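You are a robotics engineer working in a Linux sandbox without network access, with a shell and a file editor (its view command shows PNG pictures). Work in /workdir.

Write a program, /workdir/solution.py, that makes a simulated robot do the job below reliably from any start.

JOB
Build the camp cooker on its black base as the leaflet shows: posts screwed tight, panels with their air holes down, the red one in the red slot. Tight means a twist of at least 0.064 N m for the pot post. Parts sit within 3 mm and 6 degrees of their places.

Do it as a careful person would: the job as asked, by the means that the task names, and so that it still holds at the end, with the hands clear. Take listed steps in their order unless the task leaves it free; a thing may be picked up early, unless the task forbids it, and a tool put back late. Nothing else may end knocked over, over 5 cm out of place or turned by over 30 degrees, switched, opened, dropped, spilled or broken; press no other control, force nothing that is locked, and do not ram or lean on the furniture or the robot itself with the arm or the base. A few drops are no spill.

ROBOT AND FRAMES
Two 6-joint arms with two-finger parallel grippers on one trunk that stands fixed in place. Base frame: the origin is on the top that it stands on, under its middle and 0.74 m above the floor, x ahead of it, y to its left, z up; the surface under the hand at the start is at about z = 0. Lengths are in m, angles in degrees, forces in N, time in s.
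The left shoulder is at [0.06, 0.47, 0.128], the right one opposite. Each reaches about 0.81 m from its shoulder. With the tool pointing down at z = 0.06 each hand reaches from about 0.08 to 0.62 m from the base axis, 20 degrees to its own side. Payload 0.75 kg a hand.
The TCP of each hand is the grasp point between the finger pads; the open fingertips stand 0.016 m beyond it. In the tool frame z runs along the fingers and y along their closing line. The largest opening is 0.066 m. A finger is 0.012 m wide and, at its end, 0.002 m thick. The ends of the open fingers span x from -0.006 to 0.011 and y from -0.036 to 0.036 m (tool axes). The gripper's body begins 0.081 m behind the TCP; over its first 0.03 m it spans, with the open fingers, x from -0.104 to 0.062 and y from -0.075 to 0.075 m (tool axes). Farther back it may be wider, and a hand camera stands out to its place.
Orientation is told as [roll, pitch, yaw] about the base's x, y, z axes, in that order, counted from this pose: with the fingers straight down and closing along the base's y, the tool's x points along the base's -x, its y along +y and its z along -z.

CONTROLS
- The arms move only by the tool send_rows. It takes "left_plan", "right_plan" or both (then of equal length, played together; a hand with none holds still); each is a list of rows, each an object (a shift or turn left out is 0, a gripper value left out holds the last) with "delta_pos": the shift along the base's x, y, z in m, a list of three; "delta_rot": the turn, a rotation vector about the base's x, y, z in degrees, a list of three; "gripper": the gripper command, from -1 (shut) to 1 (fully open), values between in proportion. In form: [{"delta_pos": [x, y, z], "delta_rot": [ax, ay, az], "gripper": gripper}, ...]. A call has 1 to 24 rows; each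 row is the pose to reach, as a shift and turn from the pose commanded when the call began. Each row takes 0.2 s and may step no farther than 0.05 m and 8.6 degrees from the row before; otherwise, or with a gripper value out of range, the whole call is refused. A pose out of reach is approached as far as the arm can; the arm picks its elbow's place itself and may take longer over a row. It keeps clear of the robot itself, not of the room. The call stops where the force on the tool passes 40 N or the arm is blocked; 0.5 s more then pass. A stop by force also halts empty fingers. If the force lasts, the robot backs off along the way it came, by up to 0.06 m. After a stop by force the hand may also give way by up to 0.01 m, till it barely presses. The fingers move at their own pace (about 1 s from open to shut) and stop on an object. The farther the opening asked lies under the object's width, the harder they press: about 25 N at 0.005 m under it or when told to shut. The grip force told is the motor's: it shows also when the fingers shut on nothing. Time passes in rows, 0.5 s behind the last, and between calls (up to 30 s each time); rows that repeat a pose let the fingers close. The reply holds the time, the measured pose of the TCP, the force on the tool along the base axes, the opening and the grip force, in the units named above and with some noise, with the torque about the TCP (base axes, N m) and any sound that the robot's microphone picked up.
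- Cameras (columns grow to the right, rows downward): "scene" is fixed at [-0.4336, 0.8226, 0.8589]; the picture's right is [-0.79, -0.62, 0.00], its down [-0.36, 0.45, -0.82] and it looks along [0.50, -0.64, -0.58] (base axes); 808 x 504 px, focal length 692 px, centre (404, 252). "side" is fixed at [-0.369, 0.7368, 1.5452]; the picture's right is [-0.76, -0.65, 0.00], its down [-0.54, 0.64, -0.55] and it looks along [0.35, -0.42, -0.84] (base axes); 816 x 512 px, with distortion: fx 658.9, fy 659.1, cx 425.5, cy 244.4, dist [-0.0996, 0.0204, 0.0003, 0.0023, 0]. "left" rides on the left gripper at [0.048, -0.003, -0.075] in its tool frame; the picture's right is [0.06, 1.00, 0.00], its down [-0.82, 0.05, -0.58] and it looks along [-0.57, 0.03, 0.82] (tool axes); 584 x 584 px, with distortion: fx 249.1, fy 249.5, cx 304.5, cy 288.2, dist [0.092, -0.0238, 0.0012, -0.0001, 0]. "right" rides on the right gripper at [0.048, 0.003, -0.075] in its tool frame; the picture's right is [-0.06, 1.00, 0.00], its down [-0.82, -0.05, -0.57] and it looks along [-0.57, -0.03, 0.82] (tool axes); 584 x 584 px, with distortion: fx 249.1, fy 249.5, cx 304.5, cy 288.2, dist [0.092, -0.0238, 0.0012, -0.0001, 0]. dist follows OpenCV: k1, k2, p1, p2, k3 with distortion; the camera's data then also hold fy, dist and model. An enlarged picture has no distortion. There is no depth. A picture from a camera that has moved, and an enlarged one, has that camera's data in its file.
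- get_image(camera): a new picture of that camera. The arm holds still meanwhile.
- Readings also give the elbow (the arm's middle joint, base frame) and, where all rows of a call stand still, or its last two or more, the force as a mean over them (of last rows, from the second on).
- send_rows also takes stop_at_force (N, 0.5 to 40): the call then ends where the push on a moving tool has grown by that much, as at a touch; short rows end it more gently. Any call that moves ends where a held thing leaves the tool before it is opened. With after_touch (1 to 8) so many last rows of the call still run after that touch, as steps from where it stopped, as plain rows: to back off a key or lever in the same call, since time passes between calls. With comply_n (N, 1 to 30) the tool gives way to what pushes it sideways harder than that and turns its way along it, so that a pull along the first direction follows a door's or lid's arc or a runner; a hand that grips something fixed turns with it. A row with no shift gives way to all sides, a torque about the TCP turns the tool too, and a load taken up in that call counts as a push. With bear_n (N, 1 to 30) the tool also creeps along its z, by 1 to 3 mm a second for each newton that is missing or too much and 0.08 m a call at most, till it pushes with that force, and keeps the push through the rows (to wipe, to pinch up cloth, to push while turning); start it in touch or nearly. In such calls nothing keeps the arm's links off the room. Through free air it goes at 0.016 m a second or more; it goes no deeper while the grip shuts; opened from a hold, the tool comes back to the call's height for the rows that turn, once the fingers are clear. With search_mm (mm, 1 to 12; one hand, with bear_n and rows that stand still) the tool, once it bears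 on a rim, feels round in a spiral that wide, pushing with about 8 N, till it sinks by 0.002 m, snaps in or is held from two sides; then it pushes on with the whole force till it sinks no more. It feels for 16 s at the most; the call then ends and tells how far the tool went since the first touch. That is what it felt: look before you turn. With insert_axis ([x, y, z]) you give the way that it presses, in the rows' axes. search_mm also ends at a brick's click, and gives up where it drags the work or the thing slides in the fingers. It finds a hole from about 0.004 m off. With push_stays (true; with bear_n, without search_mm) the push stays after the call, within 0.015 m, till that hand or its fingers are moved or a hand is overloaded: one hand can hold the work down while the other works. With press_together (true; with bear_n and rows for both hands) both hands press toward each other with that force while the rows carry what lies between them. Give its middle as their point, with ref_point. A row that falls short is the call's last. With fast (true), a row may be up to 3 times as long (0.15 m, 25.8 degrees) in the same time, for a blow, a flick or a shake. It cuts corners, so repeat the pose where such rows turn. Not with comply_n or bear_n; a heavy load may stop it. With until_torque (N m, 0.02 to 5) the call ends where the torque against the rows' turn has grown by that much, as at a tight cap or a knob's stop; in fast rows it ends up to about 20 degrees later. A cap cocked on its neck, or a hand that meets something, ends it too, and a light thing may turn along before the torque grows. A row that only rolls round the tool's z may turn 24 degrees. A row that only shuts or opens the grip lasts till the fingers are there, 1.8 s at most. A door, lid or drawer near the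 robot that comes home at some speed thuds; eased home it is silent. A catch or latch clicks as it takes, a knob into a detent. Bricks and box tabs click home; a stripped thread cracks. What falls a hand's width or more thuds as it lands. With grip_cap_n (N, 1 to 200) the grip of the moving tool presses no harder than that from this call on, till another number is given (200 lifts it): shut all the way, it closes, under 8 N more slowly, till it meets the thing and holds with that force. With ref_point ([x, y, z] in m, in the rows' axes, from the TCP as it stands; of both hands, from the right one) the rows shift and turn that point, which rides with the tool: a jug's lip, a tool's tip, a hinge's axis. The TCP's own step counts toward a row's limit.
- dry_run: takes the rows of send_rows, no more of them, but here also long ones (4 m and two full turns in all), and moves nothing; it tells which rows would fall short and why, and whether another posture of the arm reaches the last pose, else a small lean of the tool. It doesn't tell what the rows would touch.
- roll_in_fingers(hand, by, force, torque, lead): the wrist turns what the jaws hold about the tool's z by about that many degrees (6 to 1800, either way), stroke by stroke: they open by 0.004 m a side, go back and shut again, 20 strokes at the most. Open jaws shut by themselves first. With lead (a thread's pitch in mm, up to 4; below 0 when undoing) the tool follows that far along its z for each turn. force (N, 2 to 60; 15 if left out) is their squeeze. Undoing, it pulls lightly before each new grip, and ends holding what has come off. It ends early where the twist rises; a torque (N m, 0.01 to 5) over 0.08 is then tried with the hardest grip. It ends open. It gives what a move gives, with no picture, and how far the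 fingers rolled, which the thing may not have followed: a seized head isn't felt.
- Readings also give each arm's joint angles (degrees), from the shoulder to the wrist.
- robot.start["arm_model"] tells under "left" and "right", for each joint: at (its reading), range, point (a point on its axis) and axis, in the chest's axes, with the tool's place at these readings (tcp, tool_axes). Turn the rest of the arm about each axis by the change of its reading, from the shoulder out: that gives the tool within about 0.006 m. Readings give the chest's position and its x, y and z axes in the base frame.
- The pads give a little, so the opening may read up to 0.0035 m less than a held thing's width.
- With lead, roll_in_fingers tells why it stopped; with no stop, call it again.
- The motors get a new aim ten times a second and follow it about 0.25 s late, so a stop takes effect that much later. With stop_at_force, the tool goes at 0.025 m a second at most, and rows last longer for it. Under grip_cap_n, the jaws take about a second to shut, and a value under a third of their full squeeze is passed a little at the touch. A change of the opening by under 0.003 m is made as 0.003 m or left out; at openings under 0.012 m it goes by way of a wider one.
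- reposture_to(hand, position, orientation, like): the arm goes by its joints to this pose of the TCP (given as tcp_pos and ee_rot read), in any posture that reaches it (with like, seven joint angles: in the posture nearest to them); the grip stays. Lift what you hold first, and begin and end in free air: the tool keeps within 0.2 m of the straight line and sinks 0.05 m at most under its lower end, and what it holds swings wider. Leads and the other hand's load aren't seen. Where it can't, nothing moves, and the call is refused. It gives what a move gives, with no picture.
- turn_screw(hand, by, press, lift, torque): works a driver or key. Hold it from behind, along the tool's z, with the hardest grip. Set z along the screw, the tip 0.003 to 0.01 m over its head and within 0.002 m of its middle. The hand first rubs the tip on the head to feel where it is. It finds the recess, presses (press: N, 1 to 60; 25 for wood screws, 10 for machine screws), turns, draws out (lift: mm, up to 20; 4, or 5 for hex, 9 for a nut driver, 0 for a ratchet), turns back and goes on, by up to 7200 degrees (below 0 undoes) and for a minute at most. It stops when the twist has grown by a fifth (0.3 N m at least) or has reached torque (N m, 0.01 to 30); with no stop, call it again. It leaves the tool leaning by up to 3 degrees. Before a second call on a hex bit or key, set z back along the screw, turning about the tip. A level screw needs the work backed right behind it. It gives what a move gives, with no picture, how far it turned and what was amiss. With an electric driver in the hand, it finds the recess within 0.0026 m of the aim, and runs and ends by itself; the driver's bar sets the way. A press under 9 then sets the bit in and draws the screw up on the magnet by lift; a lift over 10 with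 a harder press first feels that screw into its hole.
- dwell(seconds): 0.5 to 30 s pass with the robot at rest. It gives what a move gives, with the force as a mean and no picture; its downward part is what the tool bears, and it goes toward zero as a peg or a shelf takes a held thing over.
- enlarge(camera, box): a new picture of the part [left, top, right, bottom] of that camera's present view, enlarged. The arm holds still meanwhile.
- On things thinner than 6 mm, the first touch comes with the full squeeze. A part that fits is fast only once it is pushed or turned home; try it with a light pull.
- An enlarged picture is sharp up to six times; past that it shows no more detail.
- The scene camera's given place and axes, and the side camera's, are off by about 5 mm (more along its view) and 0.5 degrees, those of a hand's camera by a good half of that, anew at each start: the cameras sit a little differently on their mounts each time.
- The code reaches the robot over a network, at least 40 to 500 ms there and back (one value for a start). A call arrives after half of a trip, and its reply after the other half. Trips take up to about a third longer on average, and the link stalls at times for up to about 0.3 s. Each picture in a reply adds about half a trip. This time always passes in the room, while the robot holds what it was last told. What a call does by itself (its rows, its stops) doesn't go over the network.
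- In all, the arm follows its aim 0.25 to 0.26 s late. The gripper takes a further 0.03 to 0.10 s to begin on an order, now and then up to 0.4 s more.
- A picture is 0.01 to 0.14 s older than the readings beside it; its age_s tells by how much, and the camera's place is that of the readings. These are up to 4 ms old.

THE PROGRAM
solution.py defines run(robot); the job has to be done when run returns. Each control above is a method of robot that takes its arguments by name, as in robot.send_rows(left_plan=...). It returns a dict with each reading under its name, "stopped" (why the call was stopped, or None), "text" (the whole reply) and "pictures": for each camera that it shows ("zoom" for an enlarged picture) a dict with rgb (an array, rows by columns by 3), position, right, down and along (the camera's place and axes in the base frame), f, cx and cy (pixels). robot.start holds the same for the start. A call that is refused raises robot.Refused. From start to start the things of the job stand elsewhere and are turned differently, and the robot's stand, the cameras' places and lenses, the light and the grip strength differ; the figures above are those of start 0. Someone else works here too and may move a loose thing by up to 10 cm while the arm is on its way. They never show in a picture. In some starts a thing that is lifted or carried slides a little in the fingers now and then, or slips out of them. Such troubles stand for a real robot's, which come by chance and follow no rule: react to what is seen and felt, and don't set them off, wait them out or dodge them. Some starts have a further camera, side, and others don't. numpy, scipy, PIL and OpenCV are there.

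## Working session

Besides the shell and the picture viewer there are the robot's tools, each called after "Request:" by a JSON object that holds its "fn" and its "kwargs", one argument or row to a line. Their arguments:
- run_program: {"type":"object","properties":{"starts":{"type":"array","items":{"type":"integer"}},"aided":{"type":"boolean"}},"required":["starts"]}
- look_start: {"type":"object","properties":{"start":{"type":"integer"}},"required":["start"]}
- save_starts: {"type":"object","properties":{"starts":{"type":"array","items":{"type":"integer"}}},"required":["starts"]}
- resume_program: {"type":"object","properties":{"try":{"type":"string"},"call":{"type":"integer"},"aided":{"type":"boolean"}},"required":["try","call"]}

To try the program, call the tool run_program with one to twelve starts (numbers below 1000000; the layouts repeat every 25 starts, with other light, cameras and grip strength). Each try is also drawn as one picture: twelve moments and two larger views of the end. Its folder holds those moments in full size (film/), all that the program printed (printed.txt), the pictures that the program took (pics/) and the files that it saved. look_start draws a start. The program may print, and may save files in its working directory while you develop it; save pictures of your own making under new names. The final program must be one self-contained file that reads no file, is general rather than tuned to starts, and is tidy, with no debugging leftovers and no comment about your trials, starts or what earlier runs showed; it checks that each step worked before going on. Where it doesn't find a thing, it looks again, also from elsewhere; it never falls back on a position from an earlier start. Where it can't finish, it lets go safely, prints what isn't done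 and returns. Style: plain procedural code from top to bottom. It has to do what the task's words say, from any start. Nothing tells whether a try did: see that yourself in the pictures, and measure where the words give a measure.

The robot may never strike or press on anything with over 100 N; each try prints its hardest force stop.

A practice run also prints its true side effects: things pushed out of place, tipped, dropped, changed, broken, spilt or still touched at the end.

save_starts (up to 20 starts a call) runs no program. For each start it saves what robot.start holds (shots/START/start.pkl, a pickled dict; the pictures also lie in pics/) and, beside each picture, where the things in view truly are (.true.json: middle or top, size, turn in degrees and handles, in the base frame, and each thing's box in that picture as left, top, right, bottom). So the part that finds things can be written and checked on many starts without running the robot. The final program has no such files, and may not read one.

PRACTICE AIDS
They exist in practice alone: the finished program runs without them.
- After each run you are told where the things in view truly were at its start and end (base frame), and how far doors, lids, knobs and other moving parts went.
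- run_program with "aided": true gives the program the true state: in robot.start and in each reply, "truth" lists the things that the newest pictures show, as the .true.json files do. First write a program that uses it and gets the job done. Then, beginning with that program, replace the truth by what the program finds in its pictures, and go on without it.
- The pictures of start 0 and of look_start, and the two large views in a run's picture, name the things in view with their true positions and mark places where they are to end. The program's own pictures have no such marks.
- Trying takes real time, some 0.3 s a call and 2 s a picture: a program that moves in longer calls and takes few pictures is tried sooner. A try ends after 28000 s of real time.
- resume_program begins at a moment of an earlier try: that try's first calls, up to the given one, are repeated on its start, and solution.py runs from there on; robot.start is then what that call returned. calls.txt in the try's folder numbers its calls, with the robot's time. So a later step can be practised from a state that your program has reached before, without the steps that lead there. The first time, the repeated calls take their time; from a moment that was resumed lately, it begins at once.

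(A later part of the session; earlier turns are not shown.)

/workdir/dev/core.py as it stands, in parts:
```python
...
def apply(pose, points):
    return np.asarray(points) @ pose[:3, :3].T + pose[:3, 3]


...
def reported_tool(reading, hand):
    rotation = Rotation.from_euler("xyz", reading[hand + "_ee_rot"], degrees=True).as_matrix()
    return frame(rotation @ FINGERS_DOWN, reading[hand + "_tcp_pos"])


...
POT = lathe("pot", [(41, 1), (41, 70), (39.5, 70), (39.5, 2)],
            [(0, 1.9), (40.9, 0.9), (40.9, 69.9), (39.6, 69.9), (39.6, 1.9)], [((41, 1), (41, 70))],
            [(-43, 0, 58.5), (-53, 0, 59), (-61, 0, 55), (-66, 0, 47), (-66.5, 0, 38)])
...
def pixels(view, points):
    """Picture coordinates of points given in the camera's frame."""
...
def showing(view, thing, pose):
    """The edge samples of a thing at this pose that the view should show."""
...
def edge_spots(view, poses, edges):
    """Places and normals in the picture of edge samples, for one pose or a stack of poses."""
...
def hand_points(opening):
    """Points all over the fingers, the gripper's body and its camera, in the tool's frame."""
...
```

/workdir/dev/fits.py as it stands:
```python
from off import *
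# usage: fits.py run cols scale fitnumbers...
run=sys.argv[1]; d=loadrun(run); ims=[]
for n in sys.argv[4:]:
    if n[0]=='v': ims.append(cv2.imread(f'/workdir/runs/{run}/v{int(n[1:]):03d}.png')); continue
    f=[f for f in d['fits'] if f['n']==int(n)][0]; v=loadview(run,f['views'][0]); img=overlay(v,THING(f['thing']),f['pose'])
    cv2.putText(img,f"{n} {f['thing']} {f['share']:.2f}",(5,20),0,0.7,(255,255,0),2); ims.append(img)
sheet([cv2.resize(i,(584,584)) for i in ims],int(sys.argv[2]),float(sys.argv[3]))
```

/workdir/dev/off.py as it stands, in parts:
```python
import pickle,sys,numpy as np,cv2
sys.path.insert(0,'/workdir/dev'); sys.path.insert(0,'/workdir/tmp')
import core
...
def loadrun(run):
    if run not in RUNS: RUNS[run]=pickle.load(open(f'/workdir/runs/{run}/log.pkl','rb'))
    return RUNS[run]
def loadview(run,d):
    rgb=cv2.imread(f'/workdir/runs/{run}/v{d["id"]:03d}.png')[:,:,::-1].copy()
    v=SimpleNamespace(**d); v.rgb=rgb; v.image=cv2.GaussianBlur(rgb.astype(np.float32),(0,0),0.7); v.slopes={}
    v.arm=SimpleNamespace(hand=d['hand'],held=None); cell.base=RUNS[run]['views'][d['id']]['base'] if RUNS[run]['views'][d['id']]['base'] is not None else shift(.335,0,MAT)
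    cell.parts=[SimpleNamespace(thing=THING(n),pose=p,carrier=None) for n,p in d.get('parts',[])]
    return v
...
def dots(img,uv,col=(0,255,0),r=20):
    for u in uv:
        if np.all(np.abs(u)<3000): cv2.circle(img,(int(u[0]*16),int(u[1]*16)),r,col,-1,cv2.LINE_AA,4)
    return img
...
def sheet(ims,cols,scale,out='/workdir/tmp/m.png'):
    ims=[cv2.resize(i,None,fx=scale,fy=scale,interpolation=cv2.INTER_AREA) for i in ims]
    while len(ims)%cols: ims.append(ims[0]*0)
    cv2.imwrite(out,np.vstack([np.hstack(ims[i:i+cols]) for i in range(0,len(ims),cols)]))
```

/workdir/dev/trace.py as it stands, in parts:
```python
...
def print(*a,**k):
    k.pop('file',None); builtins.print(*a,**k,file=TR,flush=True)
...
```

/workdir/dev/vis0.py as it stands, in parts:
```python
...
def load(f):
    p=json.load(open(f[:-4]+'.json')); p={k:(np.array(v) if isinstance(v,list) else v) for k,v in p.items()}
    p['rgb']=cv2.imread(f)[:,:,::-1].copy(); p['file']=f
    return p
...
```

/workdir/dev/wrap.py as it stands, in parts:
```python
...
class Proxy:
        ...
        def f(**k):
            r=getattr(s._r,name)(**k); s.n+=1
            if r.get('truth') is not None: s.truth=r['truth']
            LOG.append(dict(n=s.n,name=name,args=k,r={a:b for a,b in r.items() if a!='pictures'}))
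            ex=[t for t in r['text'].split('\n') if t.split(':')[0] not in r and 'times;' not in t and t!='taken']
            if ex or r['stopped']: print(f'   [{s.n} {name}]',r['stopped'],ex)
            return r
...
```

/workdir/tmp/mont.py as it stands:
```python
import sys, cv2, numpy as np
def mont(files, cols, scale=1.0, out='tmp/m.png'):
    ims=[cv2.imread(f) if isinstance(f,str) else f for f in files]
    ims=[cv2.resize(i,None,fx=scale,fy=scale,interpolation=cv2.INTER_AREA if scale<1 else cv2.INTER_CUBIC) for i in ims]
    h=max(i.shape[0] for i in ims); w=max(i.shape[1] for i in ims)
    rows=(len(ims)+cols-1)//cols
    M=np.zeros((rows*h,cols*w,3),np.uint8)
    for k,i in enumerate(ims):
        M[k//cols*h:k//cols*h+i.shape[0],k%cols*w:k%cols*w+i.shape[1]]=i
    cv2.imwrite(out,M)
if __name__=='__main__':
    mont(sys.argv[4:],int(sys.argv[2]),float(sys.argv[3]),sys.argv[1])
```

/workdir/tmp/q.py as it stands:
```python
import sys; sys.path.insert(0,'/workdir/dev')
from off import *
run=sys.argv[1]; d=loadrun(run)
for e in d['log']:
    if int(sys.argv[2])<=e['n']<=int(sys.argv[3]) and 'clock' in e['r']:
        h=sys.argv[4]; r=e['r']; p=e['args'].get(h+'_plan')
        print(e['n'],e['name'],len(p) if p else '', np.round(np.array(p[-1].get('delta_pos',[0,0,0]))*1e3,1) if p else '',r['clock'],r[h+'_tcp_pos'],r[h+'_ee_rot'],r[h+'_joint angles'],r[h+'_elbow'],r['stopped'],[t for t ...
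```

View /workdir/runs/033_start133/film.png

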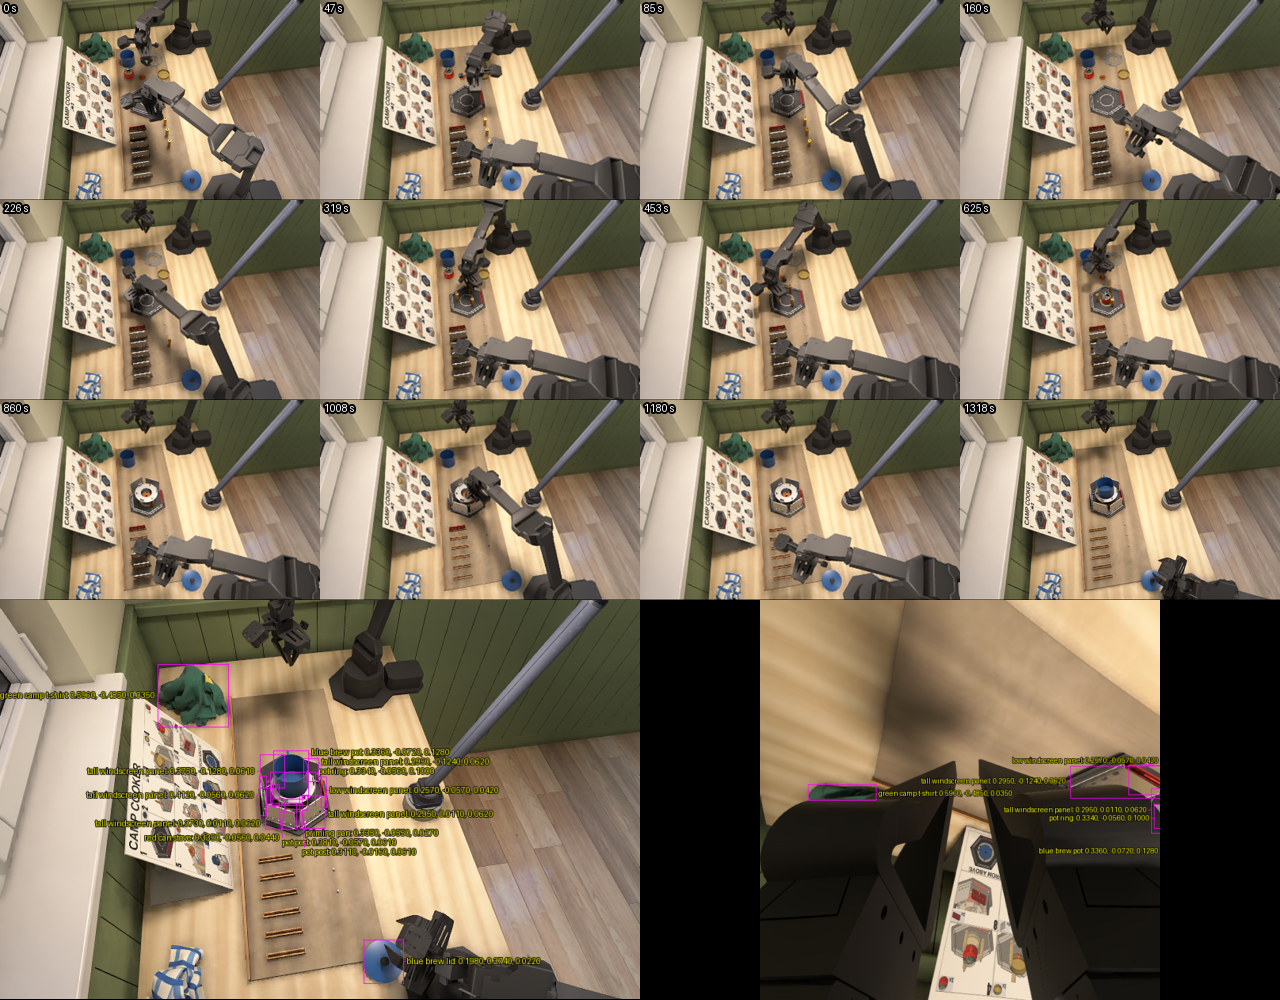

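```bash
cd /workdir && sed -i "s/    if int(sys.argv\[2\])<=e\['n'\]<=int(sys.argv\[3\]):/    if int(sys.argv[2])<=e['n']<=int(sys.argv[3]) and 'clock' in e['r']:/" tmp/q.py && python3 tmp/q.py 033_start133 661 670 left; python3 tmp/q.py 033_start133 684 689 left; python3 tmp/q.py 033_start127 745 751 left;  python3 tmp/q.py 033_start127 804 809 left; for s in 126 129 132 135 136 137; do awk '/^== lid/,0' runs/033_start$s/trace.txt | grep -a -m1 -A14 ' take lid' | grep -a 'take\|creep\|settle' | head -3| cut -c1-150; done
```

```text
661 send_rows 3 [0. 0. 0.] 1231.6 [0.3074, 0.364, 0.2219] [2.3, 2.0, -32.3] [25.0, -15.9, 0.0, 108.1, -2.5, 89.5, -7.3] [0.0368, 0.4811, 0.433] None []
662 send_rows 20 [-114.5    6.4 -163.4] 1236.3 [0.1917, 0.3703, 0.0627] [-9.3, -34.4, -61.3] [-7.1, -37.3, 0.0, 163.5, 42.7, 58.3, -96.0] [-0.073, 0.4532, 0.4027] None []
664 send_rows 2 [ 6.8  7.5 10.1] 1238.3 [0.1943, 0.3756, 0.0686] [-7.1, -34.3, -61.4] [-8.6, -40.2, 0.0, 163.1, 41.3, 59.4, -94.7] [-0.086, 0.4479, 0.3961] None []
666 send_rows 11 [ -5.2  -4.7 -34.9] 1241.0 [0.1939, 0.3761, 0.0612] [-8.1, -34.4, -61.3] [-9.5, -37.4, 0.0, 163.9, 42.5, 58.2, -98.0] [-0.073, 0.448, 0.4022] None []
667 send_rows 2 [ -4.4   2.6 -12.5] 1241.8 [0.1941, 0.3762, 0.0609] [-8.1, -34.4, -61.1] [-9.5, -37.3, 0.0, 163.9, 42.6, 58.1, -98.0] [-0.073, 0.4481, 0.4028] None []
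668 send_rows 2 [-19.9  -1.9 -20.5] 1243.0 [0.194, 0.3761, 0.0608] [-8.2, -34.4, -61.1] [-9.5, -37.3, 0.0, 163.9, 42.6, 58.1, -98.0] [-0.073, 0.4481, 0.4028] None []
669 send_rows 2 [-23.5  -1.1 -17.3] 1243.9 [0.1939, 0.3761, 0.0607] [-8.2, -34.4, -61.1] [-9.5, -37.3, 0.0, 163.9, 42.6, 58.1, -98.0] [-0.073, 0.4481, 0.4028] None []
670 send_rows 4 [ 2.1 -5.3 12.6] 1245.5 [0.193, 0.3711, 0.0695] [-10.4, -35.6, -60.9] [-9.7, -37.3, 0.0, 162.6, 43.1, 61.4, -97.6] [-0.0719, 0.447, 0.4028] None []
684 send_rows 6 [-6.2 -1.6  8.2] 1276.3 [0.1807, 0.3647, 0.0871] [-12.4, -40.3, -58.2] [-15.0, -44.2, 0.0, 164.0, 45.4, 69.6, -98.0] [-0.101, 0.427, 0.3851] None []
686 send_rows 16 [ -5.8  19.9 -22.2] 1281.1 [0.1835, 0.3828, 0.0742] [-8.3, -32.7, -66.2] [-11.7, -40.1, 0.0, 161.3, 37.2, 66.0, -98.1] [-0.0851, 0.4401, 0.3961] None []
688 send_rows 14 [-27.4  13.3 -26.3] 1283.2 [0.1833, 0.3828, 0.074] [-8.3, -32.7, -66.1] [-11.7, -40.1, 0.0, 161.3, 37.2, 66.0, -98.1] [-0.0851, 0.4401, 0.3961] None []
689 send_rows 6 [15.1 -1.   3.7] 1285.2 [0.1992, 0.3836, 0.0768] [-6.7, -32.9, -62.8] [-10.3, -39.7, 0.0, 160.4, 38.4, 62.2, -94.4] [-0.0829, 0.444, 0.397] None []
745 send_rows 24 [-133.   -22.2 -160.7] 1357.8 [0.1714, 0.3393, 0.0653] [13.1, -23.0, -98.7] [32.0, -46.5, 0.0, 162.9, 21.8, 44.0, -77.3] [-0.0901, 0.5639, 0.378] None []
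747 send_rows 10 [ -2.    0.1 -27.9] 1359.8 [0.1711, 0.3395, 0.0647] [12.9, -22.9, -98.7] [32.0, -46.4, 0.0, 162.9, 21.9, 44.0, -77.3] [-0.0889, 0.5631, 0.378] None []
748 send_rows 2 [ -2.5   5.4 -12.7] 1360.7 [0.171, 0.3395, 0.0646] [12.9, -22.9, -98.6] [32.0, -46.4, 0.0, 162.9, 21.9, 44.0, -77.3] [-0.0889, 0.5631, 0.378] None []
749 send_rows 2 [-19.9  15.5 -28.2] 1361.6 [0.1709, 0.3396, 0.0645] [12.9, -22.9, -98.6] [32.0, -46.4, 0.0, 163.0, 21.9, 44.0, -77.3] [-0.0889, 0.5631, 0.378] None []
750 send_rows 2 [-22.6  19.2 -24. ] 1362.5 [0.1708, 0.3396, 0.0644] [12.9, -22.9, -98.6] [32.0, -46.4, 0.0, 163.0, 21.9, 44.0, -77.3] [-0.0889, 0.5631, 0.378] None []
751 send_rows 3 [-10.7   0.5   2. ] 1363.8 [0.1592, 0.3417, 0.0637] [9.9, -22.7, -98.4] [32.4, -47.3, 0.0, 163.0, 22.1, 47.6, -76.7] [-0.092, 0.5661, 0.3749] None []
804 send_rows 1 [-4.9 -0.4 -2. ] 1479.2 [0.15, 0.3328, 0.0722] [-1.6, -21.7, -88.7] [34.0, -41.6, 0.0, 158.2, 23.1, 54.2, -67.2] [-0.0682, 0.5569, 0.392] None []
806 send_rows 19 [ 28.5   2.1 -22.9] 1484.5 [0.1826, 0.3326, 0.0554] [10.1, -20.0, -101.9] [32.2, -36.3, 0.0, 159.7, 22.4, 42.0, -82.8] [-0.0499, 0.539, 0.4051] None []
808 send_rows 9 [  2.6  -8.3 -31.7] 1486.8 [0.1861, 0.3234, 0.0567] [12.7, -21.9, -102.9] [33.6, -36.3, 0.0, 160.2, 24.9, 38.5, -84.1] [-0.0479, 0.5421, 0.4049] stopped in row 4 (left hand): the force on the tool passed its limit at 52 N (the readings are from after the stop); the commanded pose is now the measured one []
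809 send_rows 9 [-20.4  13.5  10.5] 1489.3 [0.1686, 0.3374, 0.0686] [13.7, -22.8, -98.8] [34.7, -48.0, 0.0, 162.7, 19.7, 44.2, -73.0] [-0.0912, 0.5741, 0.373] None []
 take lid c688 t1320 left cost 4.1 at [256.9 342.4 7.5] grip [0.0 0.0 23.0] lean 25
   creep  c693 t1335 off [0.5 2.0 -0.8 -0.2 0.1 0.2] z 39.6 F [-0.3 -1.0 0.9]
   settle c696 t1339 off [-0.0 -0.4 -0.3 -0.2 0.0 -0.0] z 40.1 F [0.1 1.0 -1.0]
 take lid c1180 t1684 left cost 3.0 at [208.0 346.9 5.8] grip [0.0 0.0 23.0] lean 15
 take lid c743 t1219 left cost 4.0 at [169.3 264.2 7.1] grip [0.0 0.0 23.0] lean 25
   creep  c748 t1234 off [1.0 -1.5 -0.3 -0.3 -0.6 -0.3] z 38.7 F [-1.4 1.4 3.8]
   settle c750 t1236 off [-0.2 -0.1 -0.7 0.3 0.3 0.2] z 38.3 F [-0.8 2.8 2.3]
 take lid c781 t1283 left cost 4.5 at [258.5 368.0 6.7] grip [0.0 0.0 23.0] lean 25
   creep  c786 t1298 off [-1.3 -1.4 -0.3 -0.4 0.2 0.1] z 38.0 F [0.6 0.2 2.2]
   settle c787 t1298 off [-0.7 -0.2 -0.5 -0.3 0.1 0.3] z 37.7 F [-1.4 0.4 0.2]
 take lid c741 t1435 left cost 4.6 at [248.0 369.1 5.1] grip [0.0 0.0 23.0] lean 25
   creep  c746 t1451 off [2.7 -2.2 -0.3 -0.3 -0.1 -0.1] z 38.6 F [-1.9 0.9 4.8]
   settle c749 t1455 off [1.9 0.3 1.1 -0.1 -0.5 0.5] z 40.0 F [1.5 -0.4 0.9]
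 take lid c719 t1388 left cost 4.2 at [256.6 373.7 6.0] grip [0.0 0.0 23.0] lean 25
   creep  c724 t1404 off [1.3 -1.1 1.0 -0.4 0.1 0.2] z 39.9 F [0.5 0.2 0.5]
   settle c726 t1407 off [0.2 -0.3 -1.5 -0.2 0.2 0.3] z 37.5 F [-6.6 4.0 14.2]
```

```bash
cd /workdir && cat > tmp/selfc.py <<'E'
import sys; sys.path.insert(0,'/workdir/dev')
from off import *
H=hand_points(0.036)
def m(r,h):
    T=reported_tool(r,h); sh=np.array([0.06,0.47 if h=='left' else -0.47,0.128]); P=apply(T,H)
    d=P-sh; d[:,2]=np.maximum(d[:,2],0); el=np.array(r[h+'_elbow']); u=el-sh
    t=np.clip((P-sh)@u/(u@u),0,1); du=norm(P-sh-t[:,None]*u,axis=1)
    k=norm(d,axis=1).argmin()
    return norm(d,axis=1).min(),du.min(),norm(apply(T,[0,0,-0.2])-sh),r[h+'_joint angles'][3],r[h+'_joint angles'][1],H[k]
for s in (126,127,129,132,133,135,136,137):
    d=loadrun(f'033_start{s}')
    for h in ('left','right'):
        R=[(m(e['r'],h),e['n']) for e in d['log'] if 'clock' in e['r']]
        b=min(R,key=lambda x:x[0][0]); print(s,h,'min',np.round(b[0][:5],3),b[0][5],'c',b[1],'max elbow',max(x[0][3] for x in R))
    for e in d['log']:
        if (s,e['n']) in ((133,666),(133,682),(133,684),(133,688),(127,747),(127,804),(127,808)): print('   blocked',e['n'],m(e['r'],'left'))
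E
python3 tmp/selfc.py; awk '/^== lid/,0' runs/033_start129/trace.txt | grep -av examine | cut -c1-170 | head -64
```

```text
126 left min [  0.1    0.1    0.17 158.3  -25.9 ] [ 0.08  0.01 -0.14] c 694 max elbow 158.4
126 right min [  0.12   0.12   0.25 142.9  -10.9 ] [ 0.08 -0.07 -0.08] c 329 max elbow 142.9
127 left min [  0.01   0.     0.13 167.3  -60.1 ] [ 0.08 -0.07 -0.14] c 763 max elbow 172.6
127 right min [  0.15   0.14   0.27 137.6   -6.4 ] [ 0.08  0.07 -0.08] c 400 max elbow 137.6
   blocked 747 (np.float64(0.030852263259451767), np.float64(0.03081508340967064), np.float64(0.14850146069288742), 162.9, -46.4, array([ 0.08, -0.07, -0.14]))
   blocked 804 (np.float64(0.03698016200441167), np.float64(0.03787917475257881), np.float64(0.17232829612090841), 158.2, -41.6, array([ 0.08, -0.07, -0.08]))
   blocked 808 (np.float64(0.052887279925582585), np.float64(0.052887279925582585), np.float64(0.1620916223392169), 160.2, -36.3, array([ 0.08, -0.07, -0.14]))
129 left min [  0.1   0.1   0.2 153.6 -24.2] [ 0.08 -0.01 -0.14] c 1198 max elbow 153.6
129 right min [  0.11   0.12   0.22 149.6  -18.1 ] [ 0.08 -0.01 -0.08] c 338 max elbow 149.6
132 left min [  0.1    0.1    0.17 157.7  -32.5 ] [ 0.08 -0.04 -0.14] c 752 max elbow 160.6
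132 right min [  0.15   0.15   0.26 140.9   -9.  ] [ 0.08  0.07 -0.08] c 371 max elbow 141.0
133 left min [  0.02   0.02   0.09 173.5  -69.5 ] [ 0.08  0.01 -0.14] c 703 max elbow 173.5
133 right min [  0.15   0.15   0.26 140.5   -8.5 ] [ 0.08  0.04 -0.08] c 325 max elbow 140.5
   blocked 666 (np.float64(0.021306035748646954), np.float64(0.02108636398046273), np.float64(0.14368624907018887), 163.9, -37.4, array([ 0.08, -0.07, -0.14]))
   blocked 682 (np.float64(0.018255474490830516), np.float64(0.0164802983393121), np.float64(0.11679831574430344), 169.0, -60.2, array([ 0.08, -0.04, -0.14]))
   blocked 684 (np.float64(0.025167255086154656), np.float64(0.016378648979674164), np.float64(0.14319060120908694), 164.0, -44.2, array([ 0.08, -0.07, -0.14]))
   blocked 688 (np.float64(0.019893167131607298), np.float64(0.028680547019836165), np.float64(0.1564498057197569), 161.3, -40.1, array([ 0.08, -0.07, -0.08]))
135 left min [  0.07   0.07   0.14 164.6  -31.8 ] [ 0.08  0.01 -0.14] c 786 max elbow 164.6
135 right min [  0.12   0.12   0.24 144.   -20.1 ] [ 0.08 -0.07 -0.08] c 346 max elbow 146.7
136 left min [  0.07   0.07   0.14 163.9  -31.4 ] [ 0.08  0.01 -0.14] c 750 max elbow 163.9
136 right min [  0.12   0.12   0.25 143.1  -11.2 ] [ 0.08 -0.07 -0.08] c 376 max elbow 143.2
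137 left min [  0.08   0.08   0.15 163.1  -30.2 ] [ 0.08  0.01 -0.14] c 725 max elbow 163.1
137 right min [  0.1    0.1    0.23 146.1  -13.4 ] [ 0.08  0.07 -0.08] c 339 max elbow 146.1
== lid c1180 t1684
 take lid c1180 t1684 left cost 3.0 at [208.0 346.9 5.8] grip [0.0 0.0 23.0] lean 15
   grip   c1182 t1692 36 -> 35.7 0.0N
      fit515 c1184 v[395] lid share 0.54 n 46 at [208.23 345.19   8.13] tilt 0.9 d [-0.32  0.06  0.43  0.59  0.13 -0.01]
      fit516 c1184 v[395] lid share 0.51 n 43 at [208.26 345.16   8.1 ] tilt 0.9 d [-0.   -0.17  0.2   0.34  0.11 -0.  ]
      fit517 c1184 v[395] lid share 0.53 n 45 at [208.24 345.17   8.13] tilt 0.9 d [-0.19  0.01  0.17  0.71  0.13 -0.01]
the lid is not where it was
 RECOVER lid c1184 t1695 Lost('the lid is not where it was') open 35.7
   grip   c1185 t1697 52 -> 51.5 0.1N
 look_for lid c1186 t1699 [208.0 346.9 5.8]
   grip   c1187 t1701 66 -> 65.5 0.0N
      fit518 c1193 v[396, 397, 398] lid share 0.93 n 260 at [208.58 345.43   8.2 ] tilt 2.5 d [-0.44 -0.75 -0.19 -2.59 -0.24 -0.01]
      fit519 c1193 v[396, 397, 398] lid share 0.92 n 257 at [208.52 345.43   8.13] tilt 2.6 d [-0.29 -0.76  0.5  -2.61  0.33 -0.  ]
      fit520 c1193 v[396, 397, 398] lid share 0.18 n 50 at [253.76 263.03   2.96] tilt 6.3 d [ 3.67 -0.82  0.28  0.4  -1.87  0.18]
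      fit521 c1193 v[398, 397, 396] lid share 0.10 n 21 at [223.94 457.1   11.3 ] tilt 14.5 d [-0.31 -0.05 -0.05  0.47 -0.3  -0.03]
      fit522 c1193 v[398, 397, 396] lid share 0.36 n 100 at [345.8  383.6   -2.49] tilt 10.7 d [ 1.65 -2.55 -1.39 -5.04  0.9  -0.9 ]
      fit523 c1193 v[398, 397, 396] lid share 0.11 n 30 at [202.46 434.66  -0.44] tilt 12.7 d [-1.27 -0.03  0.11  1.32 -0.03 -0.08]
      fit524 c1193 v[396, 397, 398] lid share 0.10 n 27 at [210.12 248.76   4.25] tilt 25.8 d [ 1.19  1.9  -0.35  0.27 -1.35 -0.35]
   found [208.5 345.4 8.1] tilt 3
 take lid c1193 t1710 left cost 3.1 at [208.5 345.4 8.1] grip [0.0 0.0 23.0] lean 15
   grip   c1194 t1714 36 -> 35.7 0.1N
      fit525 c1196 v[399] lid share 0.60 n 52 at [208.84 345.17   7.98] tilt 1.0 d [-0.05 -0.11  0.1   0.22  0.17  0.  ]
      fit526 c1196 v[399] lid share 0.61 n 53 at [208.84 345.17   7.98] tilt 1.0 d [ 0.15 -0.2   0.21 -0.15 -0.04 -0.  ]
      fit527 c1196 v[399] lid share 0.55 n 48 at [208.82 345.27   8.09] tilt 1.0 d [ 0.31 -0.24 -0.32  0.02 -0.79 -0.01]
   creep  c1197 t1722 off [-1.2 -0.6 -1.3 0.2 -0.1 0.2] z 40.1 F [-0.1 0.6 1.4]
   settle c1200 t1726 off [0.9 -0.1 1.3 -0.1 -0.3 0.0] z 42.7 F [-0.4 0.6 -1.4]
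   grip   c1201 t1727 0 -> 16.1 32.5N
   creep  c1202 t1729 off [-1.1 -0.7 -0.6 -0.2 -0.1 0.1] z 70.8 F [1.2 0.3 -2.7]
      fit528 c1203 v[400] lid share 0.55 n 42 at [207.51 345.15  36.8 ] tilt 1.3 d [-0.25  0.23  0.56  0.48 -0.22  0.08]
      fit529 c1203 v[400] lid share 0.57 n 43 at [206.8  344.83  37.04] tilt 1.1 d [-0.96 -0.09  0.8  -0.53  1.05 -0.14]
      fit530 c1203 v[400] lid share 0.55 n 41 at [206.81 344.82  37.05] tilt 1.1 d [-0.95 -0.1   0.8  -0.57  1.06 -0.14]
 put c1203 t1729 [0.2 0.5 146.0]
      fit531 c1206 v[401] base share 0.97 n 68 at [322.28   2.07   8.84] tilt 0.0 d [ 0.07 -0.06  0.1  -0.    0.    0.11]
      fit532 c1207 v[402] lid share 0.47 n 36 at [322.68   1.69 173.85] tilt 0.5 d [ 0.02  0.07  0.05  0.08 -0.07  0.01]
      fit533 c1207 v[402] lid share 0.45 n 35 at [322.68   1.68 173.84] tilt 0.5 d [ 0.02  0.07  0.04  0.09 -0.1   0.02]
      fit534 c1207 v[402] lid share 0.44 n 34 at [322.66   1.61 173.76] tilt 0.5 d [-0.01 -0.   -0.04  0.05 -0.07  0.01]
      fit535 c1208 v[403] lid share 0.47 n 36 at [322.58   1.79 173.85] tilt 0.5 d [ 0.01  0.08  0.05  0.08 -0.06  0.01]
      fit536 c1208 v[403] lid share 0.48 n 37 at [322.58   1.79 173.86] tilt 0.5 d [ 0.02  0.09  0.05  0.08 -0.07  0.01]
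      fit537 c1208 v[403] lid share 0.48 n 37 at [322.59   1.78 173.85] tilt 0.5 d [ 0.02  0.08  0.05  0.07 -0.07  0.01]
the lid does not show in the fingers
 RECOVER lid c1208 t1736 Trouble('the lid does not show in the fingers') open 16.1
   settle c1213 t1747 off [-0.2 -0.1 1.6 -0.5 -0.3 -0.4] z 74.3 F [-0.3 -0.9 -1.3]
   creep  c1214 t1750 off [0.1 -0.6 0.0 -0.0 0.1 -0.0] z 42.7 F [-1.3 2.9 8.0]
   grip   c1215 t1753 32 -> 32.2 0.0N
 look_for lid c1216 t1755 [208.8 345.2 8.0]
   grip   c1217 t1756 66 -> 66.0 0.1N
      fit538 c1223 v[404, 405, 406] lid share 0.93 n 258 at [208.39 345.68   7.65] tilt 2.3 d [-0.13 -0.45 -0.39  1.07 -0.73 -0.02]
      fit539 c1223 v[404, 405, 406] lid share 0.90 n 253 at [208.39 345.31   8.27] tilt 2.7 d [-0.28 -0.9   0.77 -2.85  0.04 -0.  ]
      fit540 c1223 v[404, 405, 406] lid share 0.16 n 45 at [249.49 263.74   2.56] tilt 1.8 d [-0.58 -0.64  0.2   2.41  3.06 -0.1 ]
      fit541 c1223 v[406, 405, 404] lid share 0.11 n 24 at [226.19 457.64   5.23] tilt 21.8 d [ 1.31  0.78 -0.3   0.98 -1.26  0.03]
      fit542 c1223 v[406, 405, 404] lid share 0.33 n 90 at [344.42 383.64   0.52] tilt 11.7 d [ 0.46 -1.8   0.37 -2.1   0.8  -0.32]
      fit543 c1223 v[404, 405, 406] lid share 0.15 n 31 at [211.35 152.99  -0.52] tilt 13.2 d [-0.34  0.19 -1.07  0.16  0.24 -0.05]
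      fit544 c1223 v[404, 405, 406] lid share 0.10 n 27 at [210.79 245.11   9.85] tilt 26.0 d [ 0.83 -2.87  0.2  -0.52 -1.97 -0.83]
   found [208.4 345.7 7.6] tilt 2
 take lid c1223 t1765 left cost 3.0 at [208.4 345.7 7.6] grip [0.0 0.0 23.0] lean 15
   grip   c1224 t1770 36 -> 36.1 0.2N
      fit545 c1226 v[407] lid share 0.62 n 53 at [208.16 345.35   8.27] tilt 1.1 d [-0.31 -0.1   0.23 -0.41  0.31  0.01]
      fit546 c1226 v[407] lid share 0.60 n 52 at [208.15 345.34   8.27] tilt 1.2 d [-0.42  0.02  0.79 -0.24  0.71  0.01]
      fit547 c1226 v[407] lid share 0.62 n 53 at [208.17 345.35   8.24] tilt 1.1 d [-0.43 -0.03  0.39  0.03  0.5   0.  ]
   creep  c1227 t1778 off [-0.4 -0.6 -0.2 -0.0 0.1 -0.4] z 41.5 F [-0.2 -0.6 1.3]
   settle c1227 t1778 off [-0.4 -0.6 -0.2 -0.0 0.1 -0.4] z 41.5 F [-0.2 -0.6 1.3]
   grip   c1228 t1780 0 -> 15.9 31.6N
   creep  c1229 t1782 off [-0.6 0.1 0.6 -0.2 -0.2 0.2] z 72.3 F [0.8 -0.1 -1.9]
      fit548 c1230 v[408] lid share 0.18 n 14 at [207.78 345.73  39.76] tilt 1.0 d [ 0.22  0.22  0.37  0.68 -0.24  0.08]
```

```bash
cd /workdir && for s in 126 132 135 136 137; do awk '/^== pot/,/^== the last/' runs/033_start$s/trace.txt | grep -a 'fit.* \(pot\|lid\) ' | awk '{printf "%s%s:%s ", $4,substr($1,4),$6}'; echo; done; python3 dev/fits.py 033_start129 3 0.9 515 528 532 548 v399 v402
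```

```text
pot318:0.71 pot319:0.72 pot320:0.72 pot321:0.41 pot322:0.64 pot323:0.63 pot325:0.59 pot326:0.60 pot327:0.60 pot328:0.60 pot329:0.63 pot330:0.62 pot332:0.70 pot333:0.69 pot334:0.70 222]336:share 222]337:share 222]338:share pot339:0.69 pot340:0.69 pot341:0.69 pot342:0.39 pot343:0.61 pot344:0.60 pot346:0.59 pot347:0.60 pot348:0.60 pot349:0.61 pot350:0.63 pot351:0.63 pot353:0.66 pot354:0.73 pot355:0.65 lid356:0.67 lid357:0.67 lid358:0.69 lid359:0.56 lid360:0.51 lid361:0.58 lid363:0.55 lid364:0.58 lid365:0.59 lid366:0.49 lid367:0.51 lid368:0.51 lid370:0.67 lid371:0.67 lid372:0.66 
pot328:0.76 pot329:0.76 pot330:0.76 pot331:0.34 pot332:0.69 pot333:0.58 pot335:0.68 pot336:0.68 pot337:0.67 pot338:0.69 pot339:0.70 pot340:0.73 pot342:0.73 pot343:0.72 pot344:0.70 lid345:0.66 lid346:0.66 lid347:0.65 lid348:0.53 lid349:0.54 lid350:0.46 lid352:0.62 lid353:0.51 lid354:0.59 lid355:0.58 lid356:0.57 lid357:0.55 lid359:0.66 lid360:0.64 lid361:0.66 
pot350:0.73 pot351:0.73 pot352:0.73 pot353:0.37 pot354:0.65 pot355:0.65 pot357:0.62 pot358:0.63 pot359:0.62 pot360:0.60 pot361:0.60 pot362:0.61 pot364:0.74 pot365:0.69 pot366:0.73 lid367:0.66 lid368:0.66 lid369:0.66 lid370:0.57 lid371:0.58 lid372:0.57 lid374:0.55 lid375:0.55 lid376:0.59 lid377:0.54 lid378:0.53 lid379:0.50 lid381:0.60 lid382:0.60 lid383:0.60 
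pot329:0.72 pot330:0.72 pot331:0.72 pot332:0.38 pot333:0.63 pot334:0.64 pot336:0.63 pot337:0.64 pot338:0.63 pot339:0.64 pot340:0.60 pot341:0.65 pot343:0.73 pot344:0.73 pot345:0.74 lid346:0.69 lid347:0.69 lid348:0.69 lid349:0.46 lid350:0.53 lid351:0.54 lid353:0.46 lid354:0.59 lid355:0.61 lid356:0.58 lid357:0.59 lid358:0.57 lid360:0.67 lid361:0.67 lid362:0.68 
pot319:0.74 pot320:0.74 pot321:0.74 pot322:0.26 pot323:0.65 pot324:0.66 pot326:0.68 pot327:0.69 pot328:0.69 pot329:0.71 pot330:0.69 pot331:0.69 pot333:0.71 pot334:0.71 pot335:0.71 lid336:0.72 lid337:0.72 lid338:0.74 lid339:0.45 lid340:0.58 lid341:0.56 lid343:0.58 lid344:0.56 lid345:0.56 lid346:0.56 lid347:0.59 lid348:0.58 lid350:0.66 lid351:0.66 lid352:0.67 
```

View /workdir/tmp/m.png

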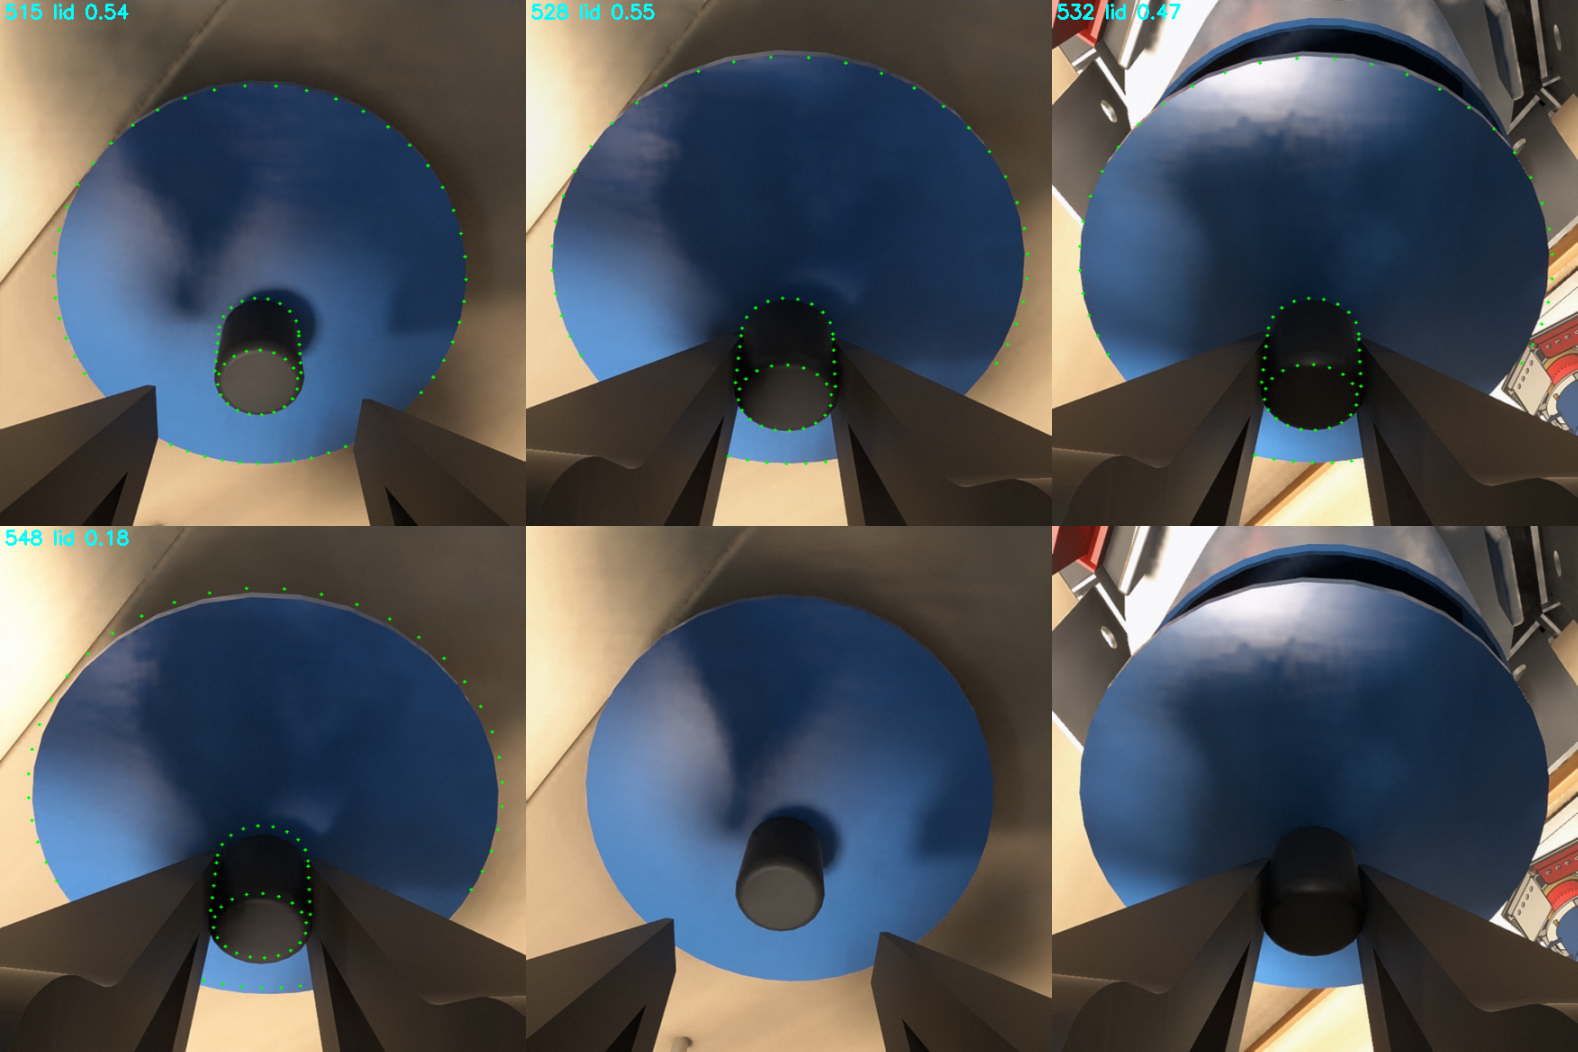

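```bash
cd /workdir && python3 dev/fits.py 033_start126 3 0.9 318 321 322 326 332 336; python3 -c "
import pickle;d=pickle.load(open('runs/033_start126/log.pkl','rb'))
for t in d['start']['truth']:
    if 'brew' in t['name']: print(t)"; awk '/^== pot/,/^== lid/' runs/033_start126/trace.txt | grep -av 'fit[0-9]' | cut -c1-170
```

```text
{'name': 'blue brew pot', 'centre': [0.41, -0.36, 0.044], 'size': [0.111, 0.082, 0.07], 'yaw': -90.0, 'tilt': 0, 'foot_top_z': [0.009, 0.079]}
{'name': 'blue brew lid', 'centre': [0.254, 0.338, 0.024], 'size': [0.086, 0.086, 0.03], 'yaw': -74.0, 'tilt': 0, 'foot_top_z': [0.009, 0.039]}
== pot c645 t1242
 take pot c645 t1242 right cost 0.2 at [420.2 -339.1 9.5] grip [20.2 34.9 58.0] lean 0
   grip   c647 t1250 20 -> 19.2 0.1N
   creep  c650 t1258 off [0.1 -0.3 -1.3 -0.1 -0.0 0.0] z 75.7 F [1.4 0.9 1.3]
   settle c650 t1258 off [0.1 -0.3 -1.3 -0.1 -0.0 0.0] z 75.7 F [1.4 0.9 1.3]
   grip   c651 t1260 0 -> 1.4 32.8N
   creep  c652 t1262 off [-2.7 -0.7 -1.5 -0.0 0.2 0.2] z 105.5 F [-0.4 0.3 -1.3]
 put c653 t1262 [0.0 -0.0 84.0]
   creep  c657 t1271 off [0.9 0.3 -1.2 0.1 -0.0 -0.2] z 182.1 F [1.5 2.4 -0.3]
   settle c657 t1271 off [0.9 0.3 -1.3 0.1 -0.0 -0.2] z 182.1 F [1.5 2.4 -0.3]
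   creep  c658 t1273 off [-0.0 -0.9 -1.2 -0.3 0.0 -0.1] z 170.1 F [2.8 3.9 -0.7]
   off_seat beside 0.9 above 10.9 tilt 0.3
   creep  c659 t1275 off [-0.9 0.4 2.1 -0.1 0.1 0.0] z 159.4 F [2.2 3.7 1.1]
   off_seat beside 1.2 above 0.4 tilt 0.2
 release c660 t1275
   creep  c661 t1277 off [-1.3 0.3 -0.9 -0.1 -0.1 0.2] z 159.5 F [0.6 0.5 -1.5]
   grip   c662 t1278 14 -> 13.4 0.2N
   creep  c663 t1281 off [-1.1 -0.3 -0.9 -0.2 0.0 0.1] z 191.2 F [-1.4 -4.5 -1.1]
   off_seat beside 2.8 above 0.1 tilt 0.4
   off_seat beside 2.9 above 0.5 tilt 0.5
 seated False c668 t1287
   TRUTH pot [-2.0 -14.0 0.0] yaw -90.0 tilt 0 base [0.335, -0.055, 0.02] -90.0 panels [0, 0, 0, 0, 0, 0]
   off_seat beside 2.9 above 0.5 tilt 0.5
 take pot c668 t1287 right cost 0.1 at [339.6 -48.9 93.2] grip [20.2 34.9 58.0] lean 0
   grip   c669 t1291 20 -> 20.4 0.0N
   creep  c672 t1300 off [-0.5 -0.7 -0.3 0.1 -0.1 -0.1] z 160.1 F [2.6 3.2 0.5]
   settle c672 t1300 off [-0.5 -0.7 -0.3 0.1 -0.1 -0.1] z 160.1 F [2.6 3.2 0.5]
   grip   c673 t1302 0 -> 1.6 33.1N
   creep  c674 t1304 off [-1.6 -1.2 -1.1 -0.2 0.1 0.1] z 189.3 F [-3.2 -3.8 -3.5]
 put c675 t1304 [0.0 0.0 84.0]
   creep  c679 t1309 off [1.3 1.4 -0.3 0.1 0.0 -0.2] z 184.1 F [1.6 3.9 0.4]
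   settle c680 t1310 off [0.1 0.7 -0.5 0.3 0.1 -0.1] z 184.1 F [2.4 4.3 0.8]
   creep  c681 t1312 off [0.8 0.2 0.9 0.2 0.1 -0.1] z 173.3 F [1.9 5.2 0.2]
   off_seat beside 0.8 above 12.8 tilt 0.2
   creep  c682 t1314 off [1.1 0.1 2.3 0.5 -0.2 -0.0] z 160.7 F [1.9 3.8 0.0]
   off_seat beside 0.9 above 0.1 tilt 0.6
 release c683 t1314
   creep  c684 t1316 off [0.5 -0.5 -0.5 -0.1 -0.1 0.1] z 161.0 F [0.0 0.4 -2.3]
   grip   c685 t1318 14 -> 13.5 0.0N
   creep  c686 t1320 off [-0.3 -0.4 -0.1 0.0 -0.1 -0.2] z 193.5 F [-2.3 -3.7 -2.0]
   off_seat beside 1.2 above -0.0 tilt 0.4
 seated True c688 t1320
   TRUTH pot [1.0 -14.0 0.0] yaw -90.0 tilt 0 base [0.335, -0.055, 0.02] -90.0 panels [0, 0, 0, 0, 0, 0]
   off_seat beside 1.2 above -0.0 tilt 0.4
## checkpoint 18 at call 688 clock 1320.4
== lid c688 t1320
```

View /workdir/tmp/m.png

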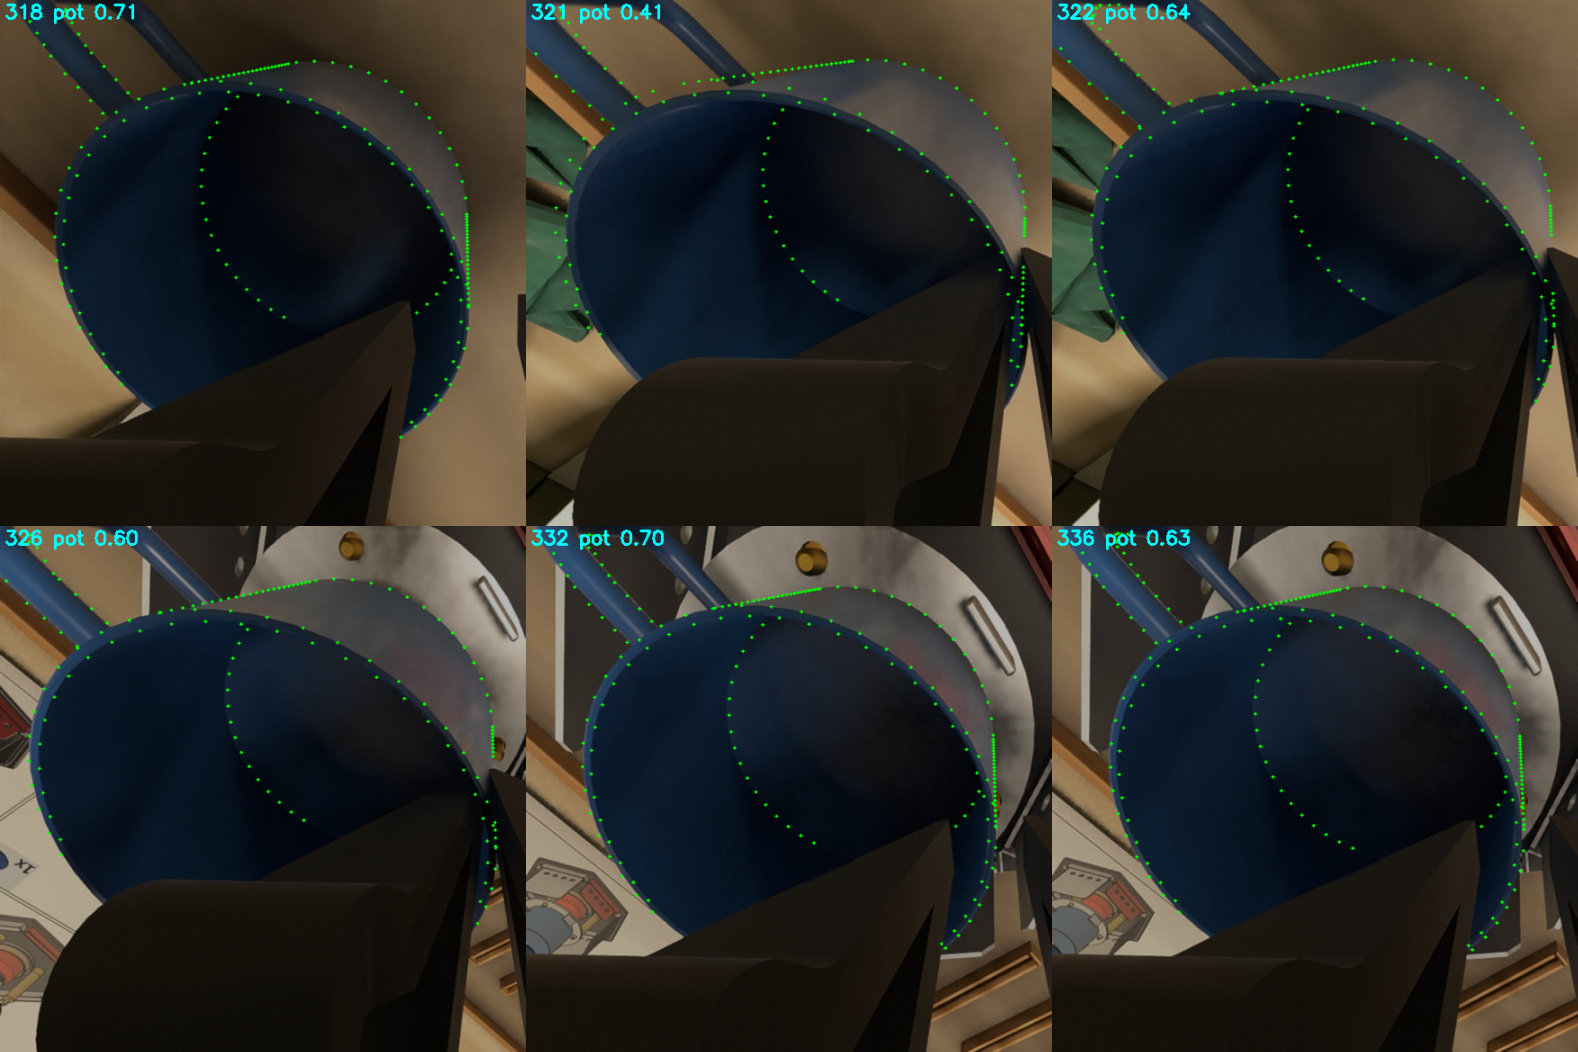

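```bash
cd /workdir && cat > tmp/pot1.py <<'E'
import sys; sys.path.insert(0,'/workdir/dev')
from off import *
ims=[]
for s in (126,132):
    run=f'033_start{s}'; d=loadrun(run); f=max([f for f in d['fits'] if f['thing']=='pot' and len(f['views'])==3],key=lambda f:f['count'])
    for w in f['views']:
        v=loadview(run,w); c=pixels(v,apply(inv(v.camera)@f['pose'],np.array([-0.02,0,0.04]))); k=6; h=48
        img=cv2.warpAffine(v.rgb[:,:,::-1].copy(),np.array([[k,0,-k*(c[0]-h)],[0,k,-k*(c[1]-h)]],float),(2*h*k,2*h*k),flags=cv2.INTER_CUBIC)
        E=showing(v,POT,f['pose']); dots(img,(edge_spots(v,f['pose'],E)[0]-c+h)*k); ims.append(img)
sheet(ims,3,0.8)
E
python3 tmp/pot1.py
```

```text
(no output)
```

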